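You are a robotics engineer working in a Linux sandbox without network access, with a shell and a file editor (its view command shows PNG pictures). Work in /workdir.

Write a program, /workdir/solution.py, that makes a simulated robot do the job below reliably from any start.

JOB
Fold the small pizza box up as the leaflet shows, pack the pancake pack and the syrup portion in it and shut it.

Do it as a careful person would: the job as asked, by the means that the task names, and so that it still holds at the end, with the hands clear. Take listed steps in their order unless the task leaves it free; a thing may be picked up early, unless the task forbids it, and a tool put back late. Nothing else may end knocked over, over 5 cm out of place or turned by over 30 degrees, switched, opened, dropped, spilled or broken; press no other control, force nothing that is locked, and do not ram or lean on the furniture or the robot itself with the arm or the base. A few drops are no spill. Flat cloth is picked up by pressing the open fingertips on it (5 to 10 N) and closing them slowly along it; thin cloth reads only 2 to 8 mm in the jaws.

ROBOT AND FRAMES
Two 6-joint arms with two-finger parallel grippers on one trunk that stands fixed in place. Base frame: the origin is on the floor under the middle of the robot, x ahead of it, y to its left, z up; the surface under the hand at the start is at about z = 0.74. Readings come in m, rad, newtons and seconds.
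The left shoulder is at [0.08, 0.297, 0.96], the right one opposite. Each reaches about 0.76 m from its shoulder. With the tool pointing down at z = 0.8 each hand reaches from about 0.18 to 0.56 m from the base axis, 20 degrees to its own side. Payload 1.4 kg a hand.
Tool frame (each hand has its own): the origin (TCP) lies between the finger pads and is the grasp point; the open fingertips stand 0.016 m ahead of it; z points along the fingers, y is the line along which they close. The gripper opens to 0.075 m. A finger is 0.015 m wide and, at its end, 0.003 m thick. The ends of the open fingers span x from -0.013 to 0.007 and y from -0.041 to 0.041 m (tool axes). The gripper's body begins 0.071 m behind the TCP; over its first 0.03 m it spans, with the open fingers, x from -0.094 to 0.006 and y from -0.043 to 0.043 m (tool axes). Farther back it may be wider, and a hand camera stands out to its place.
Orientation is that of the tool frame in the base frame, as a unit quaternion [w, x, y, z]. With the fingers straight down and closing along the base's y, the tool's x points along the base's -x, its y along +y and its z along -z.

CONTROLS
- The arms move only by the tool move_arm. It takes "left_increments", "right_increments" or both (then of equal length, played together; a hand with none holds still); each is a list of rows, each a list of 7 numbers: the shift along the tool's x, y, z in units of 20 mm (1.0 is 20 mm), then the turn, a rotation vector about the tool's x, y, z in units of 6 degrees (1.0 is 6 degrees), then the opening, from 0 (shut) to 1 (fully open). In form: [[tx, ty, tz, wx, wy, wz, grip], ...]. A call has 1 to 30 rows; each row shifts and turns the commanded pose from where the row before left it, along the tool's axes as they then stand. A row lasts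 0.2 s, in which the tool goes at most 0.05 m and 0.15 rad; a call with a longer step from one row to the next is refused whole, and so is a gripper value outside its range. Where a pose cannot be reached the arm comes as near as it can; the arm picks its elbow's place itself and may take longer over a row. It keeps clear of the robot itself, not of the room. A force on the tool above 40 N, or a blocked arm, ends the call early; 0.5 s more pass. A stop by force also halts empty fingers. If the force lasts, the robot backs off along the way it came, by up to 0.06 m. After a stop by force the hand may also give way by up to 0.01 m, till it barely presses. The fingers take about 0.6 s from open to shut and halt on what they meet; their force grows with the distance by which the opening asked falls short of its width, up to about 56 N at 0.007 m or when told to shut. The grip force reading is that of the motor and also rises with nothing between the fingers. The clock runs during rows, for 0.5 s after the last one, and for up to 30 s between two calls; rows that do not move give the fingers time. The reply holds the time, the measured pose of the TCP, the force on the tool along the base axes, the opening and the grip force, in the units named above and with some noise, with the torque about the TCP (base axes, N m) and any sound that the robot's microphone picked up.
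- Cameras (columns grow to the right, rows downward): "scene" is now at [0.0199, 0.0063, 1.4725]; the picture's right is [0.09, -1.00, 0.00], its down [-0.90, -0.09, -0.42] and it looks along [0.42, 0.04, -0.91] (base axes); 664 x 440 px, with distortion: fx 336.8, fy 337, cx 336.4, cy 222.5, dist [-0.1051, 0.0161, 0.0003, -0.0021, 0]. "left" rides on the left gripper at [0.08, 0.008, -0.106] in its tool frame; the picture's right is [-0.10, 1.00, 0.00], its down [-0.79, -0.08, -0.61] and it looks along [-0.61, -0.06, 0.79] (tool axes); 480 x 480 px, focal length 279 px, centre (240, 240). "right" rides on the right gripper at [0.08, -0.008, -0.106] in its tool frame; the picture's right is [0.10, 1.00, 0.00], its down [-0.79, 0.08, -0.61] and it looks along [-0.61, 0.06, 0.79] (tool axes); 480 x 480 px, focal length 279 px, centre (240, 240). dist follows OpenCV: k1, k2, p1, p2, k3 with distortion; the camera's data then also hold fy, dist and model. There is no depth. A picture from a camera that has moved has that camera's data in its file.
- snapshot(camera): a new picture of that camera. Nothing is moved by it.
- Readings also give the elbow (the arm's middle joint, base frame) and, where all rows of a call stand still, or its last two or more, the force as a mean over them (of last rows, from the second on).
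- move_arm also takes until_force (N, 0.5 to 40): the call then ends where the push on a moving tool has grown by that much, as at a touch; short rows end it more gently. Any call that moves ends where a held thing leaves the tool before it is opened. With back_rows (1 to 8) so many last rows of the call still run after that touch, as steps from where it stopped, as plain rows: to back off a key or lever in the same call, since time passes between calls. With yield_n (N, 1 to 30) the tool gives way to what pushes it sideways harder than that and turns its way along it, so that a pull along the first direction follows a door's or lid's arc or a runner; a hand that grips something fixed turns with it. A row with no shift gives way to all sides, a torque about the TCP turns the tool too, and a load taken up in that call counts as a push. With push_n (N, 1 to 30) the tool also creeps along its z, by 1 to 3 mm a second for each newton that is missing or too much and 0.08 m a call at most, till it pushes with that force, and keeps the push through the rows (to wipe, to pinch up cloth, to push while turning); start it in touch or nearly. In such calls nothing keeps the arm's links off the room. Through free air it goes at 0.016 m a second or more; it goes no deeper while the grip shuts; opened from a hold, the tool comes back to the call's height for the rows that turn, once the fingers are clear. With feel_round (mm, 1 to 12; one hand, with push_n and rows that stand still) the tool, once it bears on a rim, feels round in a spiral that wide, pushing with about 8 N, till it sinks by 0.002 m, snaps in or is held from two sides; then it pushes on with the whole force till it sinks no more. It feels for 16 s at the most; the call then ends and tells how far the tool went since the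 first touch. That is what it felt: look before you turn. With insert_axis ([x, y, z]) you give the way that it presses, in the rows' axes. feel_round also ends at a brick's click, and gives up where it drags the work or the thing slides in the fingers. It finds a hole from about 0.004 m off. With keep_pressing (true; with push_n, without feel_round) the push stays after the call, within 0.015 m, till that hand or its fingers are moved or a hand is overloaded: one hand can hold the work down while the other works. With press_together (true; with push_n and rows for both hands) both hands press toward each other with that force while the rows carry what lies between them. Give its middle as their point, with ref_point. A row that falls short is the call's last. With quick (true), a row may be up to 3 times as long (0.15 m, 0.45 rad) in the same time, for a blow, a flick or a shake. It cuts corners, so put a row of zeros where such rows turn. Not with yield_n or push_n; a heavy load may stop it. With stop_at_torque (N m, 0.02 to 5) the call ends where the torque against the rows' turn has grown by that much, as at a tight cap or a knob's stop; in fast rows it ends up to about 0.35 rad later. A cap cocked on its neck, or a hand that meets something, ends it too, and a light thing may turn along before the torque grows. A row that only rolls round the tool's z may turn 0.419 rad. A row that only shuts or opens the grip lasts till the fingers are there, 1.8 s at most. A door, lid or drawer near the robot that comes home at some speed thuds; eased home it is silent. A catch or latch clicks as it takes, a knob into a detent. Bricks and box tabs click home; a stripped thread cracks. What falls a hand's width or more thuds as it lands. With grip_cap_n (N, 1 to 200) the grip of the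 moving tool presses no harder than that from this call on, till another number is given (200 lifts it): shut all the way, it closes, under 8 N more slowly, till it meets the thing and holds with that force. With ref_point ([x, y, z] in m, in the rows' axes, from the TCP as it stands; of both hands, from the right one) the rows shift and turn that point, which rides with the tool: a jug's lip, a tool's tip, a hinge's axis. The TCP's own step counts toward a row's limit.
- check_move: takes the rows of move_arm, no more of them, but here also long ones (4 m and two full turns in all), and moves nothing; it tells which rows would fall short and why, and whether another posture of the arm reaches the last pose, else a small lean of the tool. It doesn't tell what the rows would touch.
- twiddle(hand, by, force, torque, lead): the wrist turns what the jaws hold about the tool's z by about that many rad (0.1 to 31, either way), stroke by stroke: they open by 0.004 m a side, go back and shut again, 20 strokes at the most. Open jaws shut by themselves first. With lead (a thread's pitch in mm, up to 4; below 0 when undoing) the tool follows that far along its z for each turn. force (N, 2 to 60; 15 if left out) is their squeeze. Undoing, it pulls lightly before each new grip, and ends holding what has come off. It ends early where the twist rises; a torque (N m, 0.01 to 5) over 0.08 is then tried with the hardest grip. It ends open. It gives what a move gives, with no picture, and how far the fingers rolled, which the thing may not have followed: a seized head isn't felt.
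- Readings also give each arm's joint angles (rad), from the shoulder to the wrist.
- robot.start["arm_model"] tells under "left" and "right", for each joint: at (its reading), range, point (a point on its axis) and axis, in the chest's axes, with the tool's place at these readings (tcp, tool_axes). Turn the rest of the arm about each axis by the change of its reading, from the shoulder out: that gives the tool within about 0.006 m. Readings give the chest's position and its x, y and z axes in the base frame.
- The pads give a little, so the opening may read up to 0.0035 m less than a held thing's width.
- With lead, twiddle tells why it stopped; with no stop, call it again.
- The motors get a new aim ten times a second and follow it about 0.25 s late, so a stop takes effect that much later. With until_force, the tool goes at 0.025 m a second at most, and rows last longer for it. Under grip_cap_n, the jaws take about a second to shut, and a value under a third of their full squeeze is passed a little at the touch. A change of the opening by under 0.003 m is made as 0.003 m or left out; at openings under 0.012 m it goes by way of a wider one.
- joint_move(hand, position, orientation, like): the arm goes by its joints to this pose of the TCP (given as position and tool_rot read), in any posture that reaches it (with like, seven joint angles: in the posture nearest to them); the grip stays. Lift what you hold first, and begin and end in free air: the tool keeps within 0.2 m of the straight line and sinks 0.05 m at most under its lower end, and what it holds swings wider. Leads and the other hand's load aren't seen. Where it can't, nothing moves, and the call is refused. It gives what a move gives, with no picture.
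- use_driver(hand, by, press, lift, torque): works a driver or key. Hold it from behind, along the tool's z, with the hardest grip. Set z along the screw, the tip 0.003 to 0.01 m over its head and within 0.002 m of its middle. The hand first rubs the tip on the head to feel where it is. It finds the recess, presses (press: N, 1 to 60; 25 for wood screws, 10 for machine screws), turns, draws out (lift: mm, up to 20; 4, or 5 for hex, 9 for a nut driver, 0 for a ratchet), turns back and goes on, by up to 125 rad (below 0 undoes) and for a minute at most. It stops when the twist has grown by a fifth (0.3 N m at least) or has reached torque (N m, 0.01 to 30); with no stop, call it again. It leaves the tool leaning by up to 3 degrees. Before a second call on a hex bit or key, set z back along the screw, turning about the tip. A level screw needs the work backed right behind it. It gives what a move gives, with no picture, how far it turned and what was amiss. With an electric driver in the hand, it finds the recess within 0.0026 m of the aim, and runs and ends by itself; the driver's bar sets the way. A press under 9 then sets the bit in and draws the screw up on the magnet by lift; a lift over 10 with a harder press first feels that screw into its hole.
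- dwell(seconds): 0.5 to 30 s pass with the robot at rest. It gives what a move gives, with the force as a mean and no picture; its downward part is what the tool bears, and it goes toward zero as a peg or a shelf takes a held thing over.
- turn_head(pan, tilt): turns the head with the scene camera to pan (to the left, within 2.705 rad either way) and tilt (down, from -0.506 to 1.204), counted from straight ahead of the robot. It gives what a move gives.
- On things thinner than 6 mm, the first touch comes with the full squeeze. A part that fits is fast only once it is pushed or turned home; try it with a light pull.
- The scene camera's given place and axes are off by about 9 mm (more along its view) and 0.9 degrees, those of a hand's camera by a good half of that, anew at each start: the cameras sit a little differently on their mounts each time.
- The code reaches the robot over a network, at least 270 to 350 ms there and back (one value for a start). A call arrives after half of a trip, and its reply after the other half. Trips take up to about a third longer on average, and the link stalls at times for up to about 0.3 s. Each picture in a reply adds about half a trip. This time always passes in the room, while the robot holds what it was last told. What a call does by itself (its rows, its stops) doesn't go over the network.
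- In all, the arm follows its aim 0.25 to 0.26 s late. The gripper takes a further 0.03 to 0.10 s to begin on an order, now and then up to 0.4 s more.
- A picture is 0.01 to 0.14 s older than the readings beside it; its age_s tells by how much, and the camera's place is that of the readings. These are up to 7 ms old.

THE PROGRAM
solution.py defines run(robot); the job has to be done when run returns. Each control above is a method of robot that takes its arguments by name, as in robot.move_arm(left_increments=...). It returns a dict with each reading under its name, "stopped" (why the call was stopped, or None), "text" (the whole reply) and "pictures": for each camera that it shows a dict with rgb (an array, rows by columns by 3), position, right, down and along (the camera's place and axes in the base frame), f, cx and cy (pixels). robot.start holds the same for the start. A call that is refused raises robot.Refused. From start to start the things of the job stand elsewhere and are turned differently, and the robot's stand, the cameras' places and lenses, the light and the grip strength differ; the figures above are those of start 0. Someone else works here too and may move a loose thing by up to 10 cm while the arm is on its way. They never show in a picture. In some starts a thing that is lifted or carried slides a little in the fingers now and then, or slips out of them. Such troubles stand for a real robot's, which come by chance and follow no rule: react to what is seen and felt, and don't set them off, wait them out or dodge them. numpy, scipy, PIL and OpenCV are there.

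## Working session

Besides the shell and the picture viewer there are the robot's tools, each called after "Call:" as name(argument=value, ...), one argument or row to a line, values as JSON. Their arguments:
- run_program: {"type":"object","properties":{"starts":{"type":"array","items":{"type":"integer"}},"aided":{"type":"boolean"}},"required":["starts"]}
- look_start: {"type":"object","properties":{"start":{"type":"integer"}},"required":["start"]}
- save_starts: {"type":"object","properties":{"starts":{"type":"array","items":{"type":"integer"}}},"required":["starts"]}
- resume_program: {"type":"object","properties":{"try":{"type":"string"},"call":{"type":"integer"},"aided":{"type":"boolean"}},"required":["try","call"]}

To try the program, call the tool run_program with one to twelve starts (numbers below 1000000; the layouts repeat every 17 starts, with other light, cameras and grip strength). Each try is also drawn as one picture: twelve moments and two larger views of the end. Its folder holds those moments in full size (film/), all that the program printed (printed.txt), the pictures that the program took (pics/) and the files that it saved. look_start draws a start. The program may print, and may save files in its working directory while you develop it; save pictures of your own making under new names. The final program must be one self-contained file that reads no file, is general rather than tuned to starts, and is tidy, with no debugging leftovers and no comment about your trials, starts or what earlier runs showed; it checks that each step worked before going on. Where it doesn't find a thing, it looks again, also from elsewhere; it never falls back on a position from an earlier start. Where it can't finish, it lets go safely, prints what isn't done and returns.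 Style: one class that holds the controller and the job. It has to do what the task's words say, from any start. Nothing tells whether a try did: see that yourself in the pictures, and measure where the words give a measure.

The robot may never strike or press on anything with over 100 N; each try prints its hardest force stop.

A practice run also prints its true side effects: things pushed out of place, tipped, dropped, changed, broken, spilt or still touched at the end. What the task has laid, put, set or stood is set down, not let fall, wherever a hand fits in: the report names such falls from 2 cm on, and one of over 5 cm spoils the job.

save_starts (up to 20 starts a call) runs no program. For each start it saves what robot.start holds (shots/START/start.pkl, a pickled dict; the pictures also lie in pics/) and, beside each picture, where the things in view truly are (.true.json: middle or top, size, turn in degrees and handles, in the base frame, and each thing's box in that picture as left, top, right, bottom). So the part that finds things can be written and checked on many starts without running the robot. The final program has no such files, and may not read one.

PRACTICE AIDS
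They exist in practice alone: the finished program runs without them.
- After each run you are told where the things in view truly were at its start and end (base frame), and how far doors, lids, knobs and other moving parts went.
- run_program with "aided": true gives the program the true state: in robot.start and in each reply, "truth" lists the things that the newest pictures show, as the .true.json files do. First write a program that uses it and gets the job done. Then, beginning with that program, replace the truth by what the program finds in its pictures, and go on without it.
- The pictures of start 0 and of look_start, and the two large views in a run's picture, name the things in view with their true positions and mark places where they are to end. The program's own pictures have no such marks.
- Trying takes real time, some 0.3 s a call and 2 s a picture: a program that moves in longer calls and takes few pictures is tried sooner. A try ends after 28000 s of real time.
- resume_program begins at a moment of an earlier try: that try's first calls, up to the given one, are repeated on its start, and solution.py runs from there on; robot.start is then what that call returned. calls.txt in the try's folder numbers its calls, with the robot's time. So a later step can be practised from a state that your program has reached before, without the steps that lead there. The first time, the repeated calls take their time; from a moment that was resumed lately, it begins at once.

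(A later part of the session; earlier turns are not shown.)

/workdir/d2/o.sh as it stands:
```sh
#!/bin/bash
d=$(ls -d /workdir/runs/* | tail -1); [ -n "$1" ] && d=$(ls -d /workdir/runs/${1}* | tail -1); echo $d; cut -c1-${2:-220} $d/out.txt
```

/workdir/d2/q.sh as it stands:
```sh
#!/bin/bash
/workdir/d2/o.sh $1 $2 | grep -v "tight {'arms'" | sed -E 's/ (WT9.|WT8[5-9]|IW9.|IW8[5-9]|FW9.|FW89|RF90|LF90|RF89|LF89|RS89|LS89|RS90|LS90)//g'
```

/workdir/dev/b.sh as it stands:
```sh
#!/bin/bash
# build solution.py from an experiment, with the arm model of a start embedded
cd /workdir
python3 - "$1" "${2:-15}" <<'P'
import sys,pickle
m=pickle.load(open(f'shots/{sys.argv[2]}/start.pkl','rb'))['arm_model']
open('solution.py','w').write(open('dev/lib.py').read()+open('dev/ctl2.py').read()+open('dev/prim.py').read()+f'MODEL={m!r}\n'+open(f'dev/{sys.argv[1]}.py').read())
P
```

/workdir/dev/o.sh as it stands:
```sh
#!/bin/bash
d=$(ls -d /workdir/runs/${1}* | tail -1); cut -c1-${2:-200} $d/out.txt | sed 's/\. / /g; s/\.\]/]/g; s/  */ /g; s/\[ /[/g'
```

```bash
cd /workdir; d2/q.sh 086_start15 170
```

```text
/workdir/runs/086_start15
gauge [7 -2 0] chi2 0.8 19
  # == lifting an edge of the blank 44
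roll[51] l[-72 -6 1] e[18 -6 -20] F[2 -3 -7] r[-1 -5 -2] | box[363 79] y-176 LS3  
   see[55] box[362 79] y-176 LS3
roll[59] l[-85 -2 19] e[3 -2 -4] F[2 0 -14] w39/15 | box[354 79] y-176 LS50  
   see[63] box[353 79] y-176 LS21
  # == folding the first side up 63
  # place -4 -> 30.0 cost 1.0 [ 2  0 -1]
take[68] l[-91 -39 39] e[2 1 6] F[0 0 -6] w2/58 | box[342 78] y-174 LS65  
slide[69] l[-84 -39 39] e[9 1 6] F[-3 1 -4] w2/58 r[0 -3 2] | box[374 79] y178 LS64  
  tight {'l reach': 0, 'l joints': -30}
   see[73] box[370 77] y179 LS34
  # place 9 -> 30.0 cost 3.0 [ 1  1 -1]
  tight {'l reach': 0, 'l joints': -30}
take[78] l[-87 -39 37] e[4 1 9] F[-1 0 -5] w2/58 | box[356 75] y-180 LS66  
  tight {'l joints': 1}
slide[79] l[-97 -35 38] e[-5 5 10] F[-5 1 -8] w2/58 r[1 1 3] | box[388 93] y175 LS68  
  tight {'l reach': -5, 'l joints': -42}
   see[83] box[377 93] y176 LS37
  # route -4 22
  tight {'l reach': -5, 'l joints': -42}
roll[91] r[97 -4 21] e[8 -4 -1] F[-3 0 -13] w42/16 | box[374 94] y176 RS47 LS37  
   see[95] box[378 95] y176 RS19 LS37
roll[99] r[96 -1 16] e[6 -1 -2] F[-1 1 -13] w40/16 | box[378 96] y175 RS61 LS37  
   see[103] box[380 95] y175 RS28 LS37
  # choose 2
take[108] r[86 56 38] e[-6 -6 9] F[-1 -1 -6] w2/58 | box[392 100] y174 RS67 LS37  
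  tight {'r joints': 2}
fold[109] r[78 61 88] e[1 -1 -2] F[0 -1 2] w50/0 | box[384 102] y175 RS66 LS36  
   see[112] box[384 102] y175 RS66 LS36
  # choose -6
take[114] r[86 59 34] e[-6 -3 5] F[0 0 -3] w2/44 | box[394 103] y175 RS68 LS36  
  tight {'r joints': -6}
fold[115] r[77 61 86] e[1 -1 -4] F[1 1 -1] w50/0 | box[391 104] y175 RS68 LS36  
   see[118] box[391 104] y175 RS68 LS36
  # == folding the second side up 118
  # place -99 -> 30.0 cost 1.0 [ 0 -1 -2]
take[123] r[93 7 32] e[-1 -3 2] F[0 1 -1] w2/58 | box[390 105] y175 RS67 LS36  
slide[124] r[93 4 32] e[0 -6 2] F[0 1 -3] w2/58 | box[392 86] y161 RS67 LS36  
   see[128] box[391 84] y160 RS67 LS36
take[133] r[-89 59 34] e[2 -3 5] F[0 1 -5] w2/58 | box[383 93] y160 RS67 LS68  
fold[134] r[-77 62 88] e[0 0 -2] F[0 0 0] w50/0 | box[392 95] y160 RS67 LS67  
   see[137] box[392 95] y160 RS67 LS67
  # == folding the front ears in 137
  # place -99 -> 30.0 cost 3.0 [ 1 -1  5]
take[142] r[93 8 33] e[-1 -2 3] F[0 -1 -1] w2/58 | box[392 95] y160 RS66 LS67  
slide[143] r[88 4 33] e[-5 -6 3] F[0 1 -4] w2/58 | box[414 81] y-159 RS66 LS67  
   see[147] box[416 79] y-159 RS66 LS67
  # choose -28
  # choose -11
  # choose -28
  # choose -11
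  # choose -28
  # choose -11
  # choose -28
  # choose -11
hold[152] r[-1 173 3] e[-1 3 0] F[-1 -2 -14] | box[416 79] y-159 RS66 LS67  
take[157] l[90 -120 26] e[-1 1 2] F[1 -1 0] w2/58 | box[416 79] y-159 RS68 LS67  
twist[158] l[60 -106 37] e[-3 1 3] F[0 0 -2] w2/58 | box[416 79] y-159 RS68 LS67 RF51  
   see[162] box[416 79] y-159 RS68 LS67 RF41
take[167] l[-92 -122 27] e[-2 -1 3] F[0 -1 -1] w2/58 | box[416 79] y-159 RS68 LS70 RF41  
twist[169] l[-55 -87 41] e[0 2 4] F[2 0 -2] w2/58 | box[416 79] y-159 RS68 LS70 RF41 LF82  
   see[173] box[416 79] y-159 RS68 LS67 RF40 LF68
take[178] l[66 -110 33] e[0 2 0] F[0 2 -2] w2/58 | box[416 79] y-159 RS69 LS67 RF40 LF68  
twist[179] l[53 -87 36] e[-1 2 0] F[-1 2 0] w2/58 | box[416 79] y-159 RS70 LS67 RF81 LF68  
   see[183] box[416 79] y-159 RS68 LS67 RF68 LF68
  # == folding the back ears in 184
  # place -99 -> 18.0 cost 4.0 [ 1 -6 -7]
take[190] r[93 9 31] e[0 -1 1] F[1 0 0] w2/58 | box[415 80] y-159 RS68 LS67 RF68 LF68  
slide[191] r[98 6 32] e[5 -4 1] F[0 -1 -4] w2/58 | box[431 -64] y147 RS69 LS67 RF68 LF68  
   see[195] box[433 -67] y146 RS68 LS67 RF68 LF68
hold[201] l[3 -171 0] e[3 -1 -3] F[2 1 -13] | box[433 -67] y146 RS68 LS67 RF68 LF68  
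take[206] r[89 118 26] e[-1 -3 2] F[0 0 0] w2/58 | box[433 -67] y146 RS71 LS67 RF68 LF68  
twist[207] r[61 105 35] e[0 -2 1] F[0 -1 -2] w2/58 | box[433 -67] y146 RS71 LS67 RF68 LF68 RB52  
   see[211] box[433 -67] y146 RS68 LS67 RF68 LF68 RB41
take[216] r[-90 119 24] e[0 -2 0] F[0 0 -1] w2/58 | box[433 -67] y146 RS68 LS70 RF68 LF68 RB41  
twist[218] r[-56 90 36] e[0 -3 0] F[0 0 -1] w2/58 | box[433 -67] y146 RS68 LS70 RF68 LF68 RB41 LB75  
   see[222] box[433 -67] y146 RS68 LS67 RF68 LF68 RB41 LB62
take[227] r[67 108 33] e[1 -4 1] F[-1 -2 -2] w2/58 | box[432 -66] y146 RS70 LS67 RF68 LF68 RB42 LB62  
twist[228] r[55 86 36] e[1 -3 0] F[1 2 0] w2/58 | box[432 -66] y146 RS70 LS67 RF68 LF68 RB82 LB62  
   see[232] box[432 -66] y146 RS68 LS67 RF68 LF68 RB68 LB62
take[237] r[-58 100 38] e[1 -1 2] F[-1 -2 -2] w2/58 | box[433 -66] y146 RS68 LS67 RF68 LF68 RB68 LB62  
twist[238] r[-55 91 38] e[1 -2 2] F[2 1 -1] w2/58 | box[433 -66] y146 RS68 LS67 RF68 LF68 RB68 LB76  
   see[242] box[433 -66] y146 RS68 LS67 RF68 LF68 RB68 LB65
  # == raising the front wall 243
roll[251] l[2 -157 19] e[2 -7 -3] F[5 3 -12] w38/13 | box[432 -66] y146 RS68 LS67 RF67 LF68 RB68 LB65 WT7 IW38  
   see[255] box[432 -67] y146 RS68 LS67 RF67 LF68 RB68 LB65 IW14
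roll[259] l[1 -155 21] e[1 -6 0] F[2 4 -13] w34/14 | box[431 -65] y146 RS68 LS67 RF67 LF68 RB68 LB65 WT5 IW59  
   see[263] box[427 -70] y146 RS68 LS67 RF67 LF68 RB68 LB65 IW27
hold[268] r[1 73 3] e[1 1 0] F[-1 -4 -22] | box[427 -70] y146 RS68 LS67 RF67 LF68 RB68 LB65 IW27  
take[270] l[1 -157 19] e[1 -1 -8] F[2 1 -2] w3/7 | box[427 -70] y146 RS68 LS67 RF67 LF68 RB68 LB65 WT7 IW50  
rise[271] l[0 -75 80] e[0 -4 -3] F[1 2 1] w2/58 | box[428 -68] y147 RS62 LS62 RF91 LF92 RB68 LB65 WT2 IW27  
   see[276] box[428 -68] y146 RS62 LS62 RF68 LF68 RB68 LB65 FW43 IW28
  # == locking the front wall 276
take[281] r[-96 47 27] e[1 -3 -1] F[1 -2 0] w2/58 | box[428 -67] y146 RS62 LS62 RF68 LF68 RB68 LB65 FW43 IW28  
push[287] l[77 -72 52] e[4 6 -3] F[-1 4 -2] w75/0 | box[428 -66] y147 RS62 RF98 RB68 LB65 WT6 IW36  
over[289] l[42 -99 41] e[1 -4 11] F[4 -2 -6] w68/1 | box[430 -66] y146 RS83 RB68 LB65 WT13 IW115  
pinch[290] l[40 -83 37] e[1 0 18] F[3 1 -10] w16/20 | box[432 -65] y145 RS86 RB68 LB65 WT25 IW127  
   see[296] box[438 -66] y148 RS68 LS67 RF71 LF70 RB68 LB65 FW51 WT14 IW75
press[302] l[3 -76 65] e[3 5 9] F[-1 -1 -18] | box[438 -66] y148 RS71 LS70 RF78 LF79 RB68 LB65 FW50 WT14  
press[303] l[5 -75 62] e[5 6 6] F[-1 -1 -23] | box[438 -66] y148 RS71 LS71 RF79 LF79 RB68 LB65 FW50 WT14  
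press[304] l[7 -75 57] e[7 6 1] F[1 -1 -27] | box[438 -66] y148 RS72 LS71 RF80 LF80 RB68 LB65 FW50 WT14  
press[305] l[5 -67 68] e[5 14 12] F[-3 -1 -4] r[4 -1 0] | box[435 -67] y148 RS72 LS71 RF84 LF85 RB68 LB65 FW53 WT14  stopped in row 4 (left hand): the arm was blocke
  # MISHAP a hand was stopped
  tight {'r joints': 1}
  tight {'r joints': 1}
  # place 11 -> 30.0 cost 1.0 [0 2 0]
take[319] r[94 4 33] e[1 -6 3] F[1 0 -2] w2/58 | box[437 -66] y148 RS68 LS67 RF70 LF69 RB68 LB65 FW50 WT14 IW74  
slide[320] r[91 8 33] e[-2 -2 2] F[0 -1 -3] w2/58 | box[439 -23] y148 RS67 LS67 RF69 LF69 RB68 LB65 FW49 WT14 IW74  
   see[324] box[439 -22] y148 RS67 LS67 RF69 LF69 RB68 LB65 FW49 WT14 IW74
take[329] r[-93 46 35] e[0 -4 4] F[0 0 0] w2/58 | box[436 -21] y148 RS67 LS67 RF69 LF69 RB68 LB65 FW49 WT14 IW74  
push[335] l[73 -59 44] e[1 -6 3] F[-3 3 -6] w75/0 | box[436 -21] y148 RS72 RF122 RB68 LB64 WT16 IW70  
over[337] l[54 -102 28] e[13 -7 -3] F[-1 -2 -1] w68/1 | box[455 -17] y143 RB68 LB64 FW80 WT18 IW108  
pinch[338] l[54 -87 26] e[15 -4 7] F[-1 1 -6] w44/22 r[-1 -3 0] | box[454 -18] y144 RB68 LB64 FW84 WT6 IW124  
   see[344] box[476 -28] y148 t7 z0.797 RB67 LB20 FW84 WT10 IW120 BW-2
  # choose -25
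  tight {'l reach': -25, 'l joints': -11}
  # choose -123
  # route -121 19
  tight {'l reach': -25, 'l joints': -122}
  # choose -88
  # route -105 64
  tight {'l joints': -122}
  # route -69 37
  tight {'l joints': -87}
travel[359] l[101 64 281] e[101 145 165] F[-1 2 -1] r[-20 -13 31] | box[438 238] y64 t10 z0.76 RS71 LS71 RF73 RB67 LB23 FW50 WT26 IW72 LID19 [('the left upper arm le
  # MISHAP things keep moving
  tight {'r joints': 1}
  tight {'r joints': 1}
  # place -99 -> -inf cost inf [ -8 -12   9]
  # choose -131
  # MISHAP there is no room
  # place -99 -> -inf cost inf [ -8 -12   9]
  # choose -130
  # MISHAP there is no room
UNFINISHED locking the front wall
END robot 868 s, real 710 s, cpu 88 s, calls 394
```

```bash
cd /workdir/d2; wc -l *.py; cat b.sh; cat q.sh; cat a_geom.py b_path.py
```

```text
  138 a_geom.py
   64 b_path.py
   13 blk.py
   48 c_card.py
  222 c_vision.py
  198 c_ways.py
  178 d_ctl.py
    3 e1.py
   22 e2.py
  129 e_see.py
  124 f_plan.py
  271 g_job.py
   11 m.py
   18 ovl.py
   77 y_dev.py
   22 zoff.py
 1538 total
#!/bin/bash
cd /workdir; cat d2/[a-y]_*.py d2/$1.py > solution.py; python3 -c "import ast;ast.parse(open('solution.py').read())"
#!/bin/bash
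/workdir/d2/o.sh $1 $2 | grep -v "tight {'arms'" | sed -E 's/ (WT9.|WT8[5-9]|IW9.|IW8[5-9]|FW9.|FW89|RF90|LF90|RF89|LF89|RS89|LS89|RS90|LS90)//g'
"""Folds a small pizza box, packs it and shuts it. Lengths are in mm, angles in degrees unless named rad."""
import collections
import itertools

import cv2
import numpy as np
from scipy.optimize import least_squares
from scipy.sparse import coo_matrix
from scipy.sparse.csgraph import dijkstra
from scipy.spatial import cKDTree
from scipy.spatial.transform import Rotation

X, Y, Z = np.eye(3)
TABLE = 740.0


def vec(*v):
    return np.array(v, float)


def unit(v):
    return v / (np.linalg.norm(v, axis=-1, keepdims=True) + 1e-12)


def expm(rad):
    return Rotation.from_rotvec(np.reshape(rad, (-1, 3))).as_matrix().reshape(*np.shape(rad), 3)


def logm(R):
    return Rotation.from_matrix(R).as_rotvec()


def turn(axis, deg):
    return expm(np.multiply.outer(np.radians(deg), axis))


def wrap(deg):
    return (deg + 180) % 360 - 180


def down(heading, pitch=0, roll=0):
    """Tool axes with the fingers down, leaning by pitch toward heading and by roll to its left."""
    return turn(Z, heading) @ turn(Y, -pitch) @ turn(X, roll) @ np.diag([-1.0, 1, -1])


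def apply(R, v):
    return (R @ v[..., None])[..., 0]


# ---- The arms. Joint angles are counted from: upper arm upright, forearm and tool straight ahead.
FOOT = {"left": vec(60, 300, 960), "right": vec(60, -300, 960)}
SHOULDER, UPPER, FORE, WRIST = vec(20, 0, 0), vec(0, 0, 264), vec(245, 0, 60), vec(74, 0, 0)
HAND = vec(44, 0, 182.3)  # from the wrist to between the fingertips, in tool axes
TIP = vec(0, 0, 16)  # from the TCP to the same place
TOOL_AHEAD = np.array([[0.0, 0, 1], [0, 1, 0], [-1, 0, 0]])
LIMITS = np.radians([[-145, -88, -88, -88, -88, -118], [145, 118, 85, 88, 88, 118]])
STIFFNESS = vec(80, 80, 80, 10, 10, 10) * 1000  # N mm per rad
# Spheres round the arm: link (upper arm, forearm, wrist, hand from the fingertips), centre, radius.
HULL = np.array([
    (0, 0, 0, 60, 45), (0, 0, 0, 160, 42), (0, 0, 0, 264, 50),
    (1, 32, 0, 54, 38), (1, 113, 0, 56, 40), (1, 173, 0, 60, 34), (1, 245, 0, 66, 46),
    (2, 34, 0, 10, 34), (2, 68, 0, 70, 34), (2, 74, 0, 0, 36),
    (3, -46, 0, -150, 35), (3, -48, 0, -112, 32), (3, -90, 30, -104, 18), (3, -90, -30, -104, 18),
    (3, -45, 32, -102, 15), (3, -45, -32, -102, 15), (3, -5, 32, -100, 13), (3, -5, -32, -100, 13),
    (3, 88, 0, -131, 25), (3, 40, 0, -142, 12), (3, -20, 0, -68, 20)], float)
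FINGERS = np.array([(0, 1, -6, 7), (-6, 4, -28, 11), (-14, 8, -52, 16), (-42, 16, -84, 12)], float)  # from the jaw's face
RADII = np.r_[HULL[:, 4], FINGERS[:, 3], FINGERS[:, 3]]


def forward(hand, q):
    """Places and axes of the four links, and the joints' points and axes, for joint angles q (rad)."""
    about = lambda axis, i: expm(q[..., i, None] * axis)
    trunk = about(Z, 0)
    upper = trunk @ about(Y, 1)
    fore = upper @ about(Y, 2)
    wrist = fore @ about(Y, 3)
    tool = wrist @ about(Z, 4) @ about(X, 5) @ TOOL_AHEAD
    p1 = FOOT[hand] + trunk @ SHOULDER
    p2 = p1 + upper @ UPPER
    p3 = p2 + fore @ FORE
    p4 = p3 + wrist @ WRIST
    links = [(p1, upper), (p2, fore), (p3, wrist), (p4 + tool @ HAND, tool)]
    points = np.stack([FOOT[hand] + 0 * p1, p1, p2, p3, p4, p4], -2)
    axes = np.stack([trunk[..., 2]] + [trunk[..., 1]] * 3 + [wrist[..., 2], tool[..., 2]], -2)
    return links, points, axes


def inverse(hand, p, R):
    """Joint angles (rad) for a fingertip pose, and how many mm the stretched arm has to spare."""
    w = p - R @ HAND - FOOT[hand]
    q1 = np.arctan2(w[..., 1], w[..., 0])
    M = expm(-q1[..., None] * Z) @ R @ TOOL_AHEAD.T
    pitch = np.arctan2(-M[..., 2, 0], M[..., 0, 0])
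    r = np.hypot(w[..., 0], w[..., 1]) - SHOULDER[0] - WRIST[0] * np.cos(pitch)
    z = w[..., 2] + WRIST[0] * np.sin(pitch)
    a, b, d = UPPER[2], np.linalg.norm(FORE), np.hypot(r, z)
    q2 = np.arctan2(r, z) - np.arccos(np.clip((a * a + d * d - b * b) / (2 * a * d), -1, 1))
    q3 = np.arccos(np.clip((d * d - a * a - b * b) / (2 * a * b), -1, 1)) - np.arctan2(FORE[0], FORE[2])
    q5, q6 = np.arcsin(np.clip(M[..., 1, 0], -1, 1)), np.arctan2(-M[..., 1, 2], M[..., 1, 1])
    return np.stack([q1, q2, q3, pitch - q2 - q3, q5, q6], -1), a + b - d


def wound_up(hand, q, wrench):
    """The joint angles to command so that the soft arm, held at q, bears on the work with this force and moment."""
    (*_, (tip, _)), points, axes = forward(hand, q)
    return q + (apply(np.cross(axes, tip[..., None, :] - points), wrench[..., :3]) + apply(axes, wrench[..., 3:])) / STIFFNESS


def hull(hand, p, R, width):
    """The centres of the spheres round the arm and its fingers."""
    links = forward(hand, inverse(hand, p, R)[0])[0][:3] + [(p, R)]
    balls = [links[int(s[0])][0] + links[int(s[0])][1] @ s[1:4] for s in HULL]
    balls += [p + R @ (s[:3] * (1, side, 1)) + R[..., 1] * side * np.asarray(width)[..., None] / 2 for side in (1, -1) for s in FINGERS]
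    return np.stack(balls, -2)


# An arm's flaws are the shifts of its foot, its joints' readings (rad) and its fingertips. Besides, it leans and sags.
USUAL_FLAWS = {hand: np.r_[2, -2 * side, -0.8, np.radians([0, -0.5, 0.55, 0, 0, 0]), 0, 0, 0] for hand, side in (("left", 1), ("right", -1))}
LEAN, SAG = turn(Y, -0.88), np.radians([0, 0.25, 0.05, 0.53, 0.64, 1.72]) / 1000


def sag(hand, q):
    (*_, (p, R)), points, axes = forward(hand, q)
    return SAG * (np.cross((p + R @ vec(-30, 0, -110))[..., None, :] - points, -9.81 * Z) * axes).sum(-1)


def true_pose(hand, flaws, p, R):
    """Where the fingertips truly are when they are read at this pose."""
    q = inverse(hand, p, R)[0]
    p, R = forward(hand, q + flaws[3:9] + sag(hand, q))[0][3]
    return FOOT[hand] + flaws[:3] + (p + R @ flaws[9:] - FOOT[hand]) @ LEAN.T, LEAN @ R


def motor_angles(hand, flaws, p, R):
    """The joint readings at which the fingertips truly have this pose, and the reach to spare."""
    R = LEAN.T @ R
    q, spare = inverse(hand, FOOT[hand] + (p - FOOT[hand] - flaws[:3]) @ LEAN - R @ flaws[9:], R)
    return q - flaws[3:9] - sag(hand, q), spare

def step(p=None, R=None, **more):
    """A waypoint: the point `at` of the tool goes to p (or by `by`), bearing on the work with F and M."""
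    return {k: v for k, v in dict(more, p=p, R=R).items() if v is not None}


def mirroring(axes):
    return vec(1, np.sign(np.linalg.det(axes)), 1)


def sample(start, steps, frame):
    """Rows (fingertip place, axes, wrench, opening) in the room for waypoints in a frame, which may be a mirrored one."""
    origin, axes = frame
    p, R, wrench, width = start
    rows, mirror = [], mirroring(axes)
    for s in steps:
        at = mirror * s.get("at", 0)
        R1 = axes @ s["R"] * mirror if "R" in s else R
        a = p + R @ at
        b = origin + axes @ s["p"] if "p" in s else a + axes @ s.get("by", 0 * X)
        force = axes @ s.get("F", 0 * X)
        wrench1 = np.r_[force, np.cross(R1 @ at, force) + mirror[1] * axes @ s.get("M", 0 * X)]
        width, spin = s.get("width", width), logm(R.T @ R1)
        n = s.get("rows") or int(np.ceil(max(1, np.linalg.norm(b - a) / s.get("speed", 40), np.linalg.norm(spin) / 0.12,
                                             np.linalg.norm(force - wrench[:3]) / 4)))
        share = np.arange(1, n + 1)[:, None] / n
        for u, Q in zip(share, R @ expm(share * spin)):
            rows.append((a + (b - a) * u - Q @ at, Q, wrench + (wrench1 - wrench) * u, width))
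        p, R, wrench, width = rows[-1]
    return rows


def columns(rows, n, which=range(4)):
    """Rows as arrays, the last one repeated till there are n."""
    return [np.array([row[i] for row in rows + rows[-1:] * (n - len(rows))]) for i in which]


def hinge(out, angle):
    """Direction along a panel that has risen by angle from pointing `out`, and its upper face's normal."""
    c, s = np.cos(np.radians(angle)), np.sin(np.radians(angle))
    return out * c + Z * s, Z * c - out * s


ROOM = (0 * X, np.eye(3))
HANDS = ("left", "right")
OPEN = 75.0
TRAY_GRIP = 20  # newtons


# A manoeuvre: the hand that does it, a function that gives the parts of its path, and that function's choices of arguments.
Way = collections.namedtuple("Way", "hand make options")


def product(*choices):
    return list(itertools.product(*choices))


class Mishap(Exception):
    """A step went wrong and may be tried again."""


class Unfinished(Exception):
    """The job cannot go on."""
```

```bash
cd /workdir/d2; cat c_card.py c_ways.py
```

```text
# ---- The blank. Its frame has x toward the right side, y toward the lid and z up from the table.
def mirrored(points):
    return [(-x, y) for x, y in reversed(points)]


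def symmetric(points):
    return points + mirrored(points)


SIDE = [(81.5, -83.2), (132.1, -83.2), (132.1, 83.2), (81.5, 83.2)]
BACK_EAR = [(84.5, 83.2), (130.2, 83.2), (130.2, 123), (120, 142), (84.5, 142)]
FRONT_EAR = [(x, -y) for x, y in reversed(BACK_EAR)]
WING = [(77.2, 144), (88, 147.5), (98, 155), (109, 170), (119.5, 192), (119.5, 277), (77.2, 293)]
# For each panel: the one it hangs on, a point of its crease, the way it points when flat, and its outline.
PANELS = {
    "floor": (None, None, None, symmetric([(81.5, -86.5), (81.5, 86.5)])),
    "RS": ("floor", (81.5, 0), X, SIDE), "LS": ("floor", (-81.5, 0), -X, mirrored(SIDE)),
    "RF": ("RS", (0, -83.2), -Y, FRONT_EAR), "LF": ("LS", (0, -83.2), -Y, mirrored(FRONT_EAR)),
    "RB": ("RS", (0, 83.2), Y, BACK_EAR), "LB": ("LS", (0, 83.2), Y, mirrored(BACK_EAR)),
    "FW": ("floor", (0, -86.5), -Y, symmetric([(82.5, -137.5), (82.5, -86.5)])),
    "WT": ("FW", (0, -137.5), -Y, symmetric([(78.5, -144.4), (78.5, -137.5)])),
    "IW": ("WT", (0, -144.4), -Y, symmetric([(27, -192.4), (28, -195.4), (60, -195.4), (61.5, -192.4), (75.5, -192.4), (78.5, -144.4)])),
    "BW": ("floor", (0, 86.5), Y, symmetric([(81.5, 86.5), (81.5, 137.6)])),
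    "LID": ("BW", (0, 137.6), Y, symmetric([(77.2, 137.6), (77.2, 300.7)])),
    "RW": ("LID", (77.2, 0), X, WING), "LW": ("LID", (-77.2, 0), -X, mirrored(WING)),
    "FL": ("LID", (0, 300.7), Y, symmetric([(71, 300.7), (60, 343)]))}


def placements(angle, box):
    """Where each panel's flat coordinates go, as a shift and a rotation, for these crease angles."""
    placed = {"floor": box}
    for name, (parent, point, out, _) in PANELS.items():
        if parent:
            (t, R), p, Q = placed[parent], vec(*point, 1.5), turn(np.cross(out, Z), angle[name])
            placed[name] = t + R @ (p - Q @ p), R @ Q
    return placed


def scatter(outline, gap=14):
    """Points all over a convex outline."""
    corners = np.c_[outline, np.full(len(outline), 1.5)]
    rim = np.concatenate([np.linspace(a, b, 2 + int(np.linalg.norm(b - a) / gap))[:-1] for a, b in zip(corners, np.roll(corners, -1, 0))])
    grid = np.mgrid[-140:140:2 * gap, -200:350:2 * gap, 1.5:2].reshape(3, -1).T
    return np.r_[rim, [p for p in grid if cv2.pointPolygonTest(np.float32(outline), p[:2], False) > 0] or rim[:1]]


CARD = {name: scatter(panel[3]) for name, panel in PANELS.items()}


# ---- Paths of the fingertips, in the box's frame. Most come in parts, between which the job checks how things stand.
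def pin(p, R, press, width=0):
    """The fingertips come down on the card and hold it on the table."""
    return [step(p + 60 * Z, R, width=width), step(p + 12 * Z, speed=25), step(p, speed=5), step(F=-6 * Z), step(F=-press * Z)]


UNPIN = [step(F=-6 * Z), step(rows=2), step(by=15 * Z, speed=8), step(by=60 * Z)]


PR = dict(ff=4, P=18, cap=22, top=52)


def prise(crease, out, length, R0, start, inset=14):
    """One finger pins the card inside the crease, the other nips the panel's edge and the hand rolls it up."""
    axis, inner = np.cross(out, Z), -np.sign(R0[:, 1] @ out) * Y / 2
    spot, force = crease - inset * out + 3 * Z, -PR['ff'] * out - PR['P'] * Z
    above = max(0, length * np.sin(np.radians(start)) - 3)

    def nip(angle):
        edge = inset * out + length * hinge(out, angle)[0] - 3 * Z
        span = np.linalg.norm(edge)
        return np.degrees(np.arctan2(edge[2], edge @ out) - np.arcsin(above / span)), np.sqrt(span ** 2 - above ** 2)

    flat, wide = turn(axis, -3.5) @ R0, min(OPEN, inset + length + 9)
    plant = [step(spot + 45 * Z, flat, width=wide, at=inner * wide), step(spot + 10 * Z, at=inner * wide, speed=15),
             step(spot, at=inner * wide, speed=5), step(F=-6 * Z, at=inner * wide * 0.7), step(F=-PR['P'] * Z, at=inner * wide * 0.8)]
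    shut = [step(spot, F=force, M=-100 * axis, at=inner * nip(start)[1], width=0, rows=6)]
    roll = []
    for angle in np.arange(min(62, 2 * start + PR['top']), start + 2, -5)[::-1]:
        tilt, span = nip(angle)
        ease = np.clip((angle - 20) / 30, 0, 1)
        roll.append(step(spot, turn(axis, tilt) @ R0, F=force + ease * (PR['ff'] / 2 * out + 4 * Z), M=axis * min(150, 10 * (angle - start)),
                         at=inner * span, rows=2))
    leave = [step(spot, F=-12 * Z, at=inner * wide, width=wide, rows=3), step(spot, flat, F=-5 * Z, at=inner * wide),
             step(), step(by=14 * Z, speed=10), step(by=31 * Z)]
    return plant, shut, roll, leave


def clamp(crease, out, length, R0, start, tilt):
    """The outer finger goes down beside the raised edge; the jaws shut and rise till they hold the panel's faces."""
    axis, outer = np.cross(out, Z), np.sign(R0[:, 1] @ out) * Y / 2
    along = -hinge(out, 90 - tilt)[0]
    edge = lambda angle: crease + 1.5 * Z + length * hinge(out, angle)[0] - 1.5 * hinge(out, angle)[1]
    depth = min(22, (edge(start)[2] - 2) / -along[2])
    span = lambda angle: (3 + depth * np.cos(np.radians(angle + tilt))) / np.sin(np.radians(angle + tilt))
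    tip, clear = edge(start) + depth * along, (12 - depth * along @ out) * out
    wide = min(OPEN, span(start) + 14 + clear @ out)
    path = [step(tip + clear + 45 * Z, turn(axis, -tilt) @ R0, width=wide, at=outer * wide),
            step(tip + clear + 8 * Z, at=outer * wide, speed=15), step(tip + clear, at=outer * wide, speed=5),
            step(tip, at=outer * wide, speed=8), step(tip, at=outer * span(start), width=span(start), rows=4)]
    for angle in np.linspace(start, 90 - tilt, 12)[1:]:
        path.append(step(edge(angle) + depth * along, at=outer * span(angle), width=span(angle) * (span(angle) > 12),
                         F=-3 * Z, M=axis * min(150, 7 * (angle - start)), rows=1))
    return path + [step(F=-3 * Z, M=axis * 150, width=0, rows=4)], length - depth


def between(start, end):
    """Angles from just after start to end, some 6 degrees apart."""
    return np.linspace(start, end, 2 + int(np.abs(np.subtract(end, start)).max() / 6))[1:]


def swing(crease, out, radius, R0, start, end, moment):
    """Turns a panel that is held by its faces about its crease."""
    axis = np.cross(out, Z)
    return [step(crease + 1.5 * Z + radius * hinge(out, a)[0], turn(axis, a - 90) @ R0, F=-3 * Z, M=axis * moment, rows=1)
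            for a in between(start, end)]


def twist(foot, up, along, inward, radius, depth, flip, lean, start, end, moment):
    """Takes a flap from the end of its crease and twists it. The flap points `along` at 0 and `inward` at 90."""
    axis = np.cross(along, inward)
    fingers = -up * np.cos(np.radians(lean)) - along * np.sin(np.radians(lean))
    R0 = np.c_[np.cross(flip * inward, fingers), flip * inward, fingers]
    held = lambda a, **more: step(foot + turn(axis, a) @ along * radius, turn(axis, a) @ R0, **more)
    first = held(start)
    take = [step(first["p"] - first["R"][:, 2] * (depth + 18), first["R"], width=36), dict(first, speed=15), step(width=0, rows=4)]
    fold = [held(a, M=axis * moment * min(1, (a - start) / 30), rows=1) for a in between(start, end)] + [step(M=axis * moment, rows=3)]
    leave = [held(a, rows=1) for a in between(end, max(start, 0.6 * end))]
    return take, fold + leave, [step(width=26, rows=3), step(by=-leave[-1]["R"][:, 2] * (depth + 18), speed=20)]


def on_front(wall, bend, reach, off=0):
    """The point `reach` along the inner wall and `off` its outer face, for the front wall's angle and the bend at its top."""
    along, inward = hinge(-Y, wall + bend)
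    top = vec(0, -86.5, 1.5) + 51 * hinge(-Y, wall)[0] + 6.9 * hinge(-Y, wall + max(bend / 4, bend - 35))[0]
    return top + reach * along - off * inward


def on_side(name, angle, y, lean, radius=31, **more):
    """The fingertips astride a side wall, leaning toward the front."""
    out = X if name == "RS" else -X
    R = turn(np.cross(out, Z), angle - 90) @ down(-90 * np.sign(lean), abs(lean))
    return step(81.5 * out + vec(0, y, 1.5) + radius * hinge(out, angle)[0], R, **more)


def side_grip(name, angle, y, lean):
    """Takes a side wall by its faces."""
    if angle > 55:
        return [on_side(name, angle, y, lean, 85, width=36), on_side(name, angle, y, lean, speed=15), step(width=0, rows=5)]
    out = X if name == "RS" else -X
    return clamp(81.5 * out + y * Y, out, 51, down(-90 * np.sign(lean), abs(lean)), max(17, angle), 20)[0]


def roll_over(wall0, bend0, x=39.0, near=16):
    """One finger rolls the inner wall over the ears. The other first holds a side upright, then backs the front wall."""
    inner = -Y / 2

    def touch(wall, bend, radius, off, width, tilt, lean, spin=0, push=0, press=0, drag=0, **more):
        R = turn(Z, -spin) @ turn(X, lean) @ turn(Y, tilt) @ down(-90)
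        along, inward = hinge(-Y, wall + bend)
        corner = 7 * R[:, 0] * np.clip(5 * R[:, 0] @ inward, -1, 1)
        clear = off + 1.5 + max(0, 6 * (R @ inner) @ inward)
        return step(x * X + on_front(wall, bend, radius, clear) - corner, R, at=inner * width, width=width,
                    F=push * inward + drag * along - press * X, **more)

    def braced(bend, radius, lean, **more):
        drop = touch(89, bend, radius, 0, OPEN, 20, lean)["p"][2] - 38
        return touch(89, bend, radius, 0, np.hypot(drop, 45), np.degrees(np.arctan2(drop, 45)), lean, press=2.5, **more)

    first = touch(wall0, bend0, near, 18, OPEN, 28, 20)
    push = [dict(first, p=first["p"] + vec(0, -15, 45)), dict(first, speed=15)]
    push += [touch(wall0 + (89 - wall0) * u, bend0 + 8 * u, near, 0, OPEN, 28, 20, push=4 * u, drag=u, rows=1) for u in np.linspace(0, 1, 8)]
    over = [braced(bend0 + 12, near, 20, push=6, drag=2, rows=7)]
    over += [braced(bend, near, np.interp(bend, (40, 130), (20, 0)), push=12, drag=4, rows=3) for bend in np.linspace(45, 140, 7)]
    over += [braced(140, 28, 0, push=5, drag=4, rows=7)]
    over += [touch(89, 140, 28, 0, 68, 3, 0, push=4, rows=4), touch(89, 140, 28, 0, 68, 0, 0, 88, push=4, rows=14)]
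    R = over[-1]["R"]
    pinch = [touch(89, 140, 28, 0, 32, 0, 0, 88, push=3, rows=7), step(vec(x, -80, 22), R, width=16, F=-2 * Z, rows=8),
             step(vec(x, -83, 19), R, width=0, F=-4 * Z, rows=6), step(F=-4 * Z, rows=4)]
    return push, over, pinch


def tray_grip(pitch):
    """Takes the finished front wall between the jaws."""
    return [step(vec(0, -83, 80), down(180, pitch), width=40), step(vec(0, -83, 30), speed=15), step(width=0, rows=6)]


def tuck(pitch):
    """The open fingers push both back ears in and then hold the tray's floor down."""
    hold = [step(vec(0, 130, 85), down(90, pitch), width=52), step(vec(0, 130, 18), speed=15), step(vec(0, 75, 14), F=-2 * Y, speed=10),
            step(vec(0, 73, 3), F=-1 * Y, speed=5), step(F=-14 * Z)]
    return hold, [step(rows=3), step(vec(0, 80, 25), speed=8), step(vec(0, 76, 70), speed=10), step(vec(0, 40, 110))]


def on_lid(wall, lid, s):
    """The point s along the lid, the way along it, and its inner face's normal."""
    up, inward = hinge(Y, wall + lid)
    return vec(0, 86.5, 1.5) + 51.1 * hinge(Y, wall)[0] + s * up, up, inward


def lift_lid(R0, reach, *stops):
    """The flap in the jaws, through stops given as (back wall, lid, flap) angles."""
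    return [step(on_lid(wall, lid, 163.1)[0] + reach * hinge(Y, wall + lid + flap)[0], turn(X, wall + lid + flap - 90) @ R0,
                 F=hinge(Y, wall)[1], rows=1) for start, end in zip(stops, stops[1:]) for wall, lid, flap in between(start, end)]


def bend_flap(wall, lid, start, pitch, end):
    """Takes the flap by its tip and folds it, lowering the lid as the hand tilts."""
    def held(wall, angle, back=0, **more):
        slope = wall + lid + angle
        return step(on_lid(wall, lid, 163.1)[0] + (22 + back) * hinge(Y, slope)[0], turn(X, slope - 90) @ down(180, pitch), **more)

    take = [held(wall, start, 45, width=44), held(wall, start, speed=15), step(width=0, rows=4)]
    fold = [held(wall, angle, M=X * min(130, 5 * (angle - start)), rows=1) for angle in between(start, end)] + [step(M=130 * X, rows=3)]
    fold += [held(*pair, rows=1) for pair in between((wall, end), (wall - 5, 0.6 * end))]
    return take, fold, [step(width=30, rows=3), held(wall - 5, 0.6 * end, 45, speed=20)]


def shove(pitch, wall, lid, s, tilt, push=0, **more):
    """The shut fingers bear on the back of the lid at s."""
    p, _, inward = on_lid(wall, lid, s)
    return step(p - 3 * inward, turn(X, tilt - 90) @ down(180, pitch), width=0, F=push * inward, **more)


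def cradle(side, wall, lid, s, lean, roll, rolled=1, gap=0, push=1, squeeze=0, **more):
    """One finger bears on the back of the lid at s while the other one pushes a wing in."""
    p, up, inward = on_lid(wall, lid, s)
    width, tilt = 33 / np.sin(np.radians(roll)), turn(up, -side * roll * rolled)
    p = p - 4 * inward + side * X * (74 - width * np.cos(np.radians(roll)))
    fingers = tilt @ inward * np.cos(np.radians(lean)) - up * np.sin(np.radians(lean))
    width = min(OPEN, width + gap)
    return step(p, np.c_[np.cross(tilt @ X, fingers), tilt @ X, fingers], width=width, at=-side * Y * width / 2,
                F=push * inward - squeeze * side * X, **more)


def lip(lid, pitch, gap=0, roll=27, push=0, squeeze=0, **more):
    """One finger bears on the top of the lid while the other one pushes the flap in."""
    p, up, inward = on_lid(90, lid, 163.1)
    width = 60 + min(gap, 15)
    return step(p - 3 * inward + (gap - width + 5) * up, turn(X, roll + lid - 90) @ down(180, pitch), width=width, at=-Y * width / 2,
                F=push * inward + squeeze * Y, **more)


def backstop(pitch, gap=0, lift=0, **more):
    """The open fingertips stand behind the back wall."""
    return step(vec(0, 93 + gap, 28 + lift), down(-90, pitch), width=OPEN, **more)
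```

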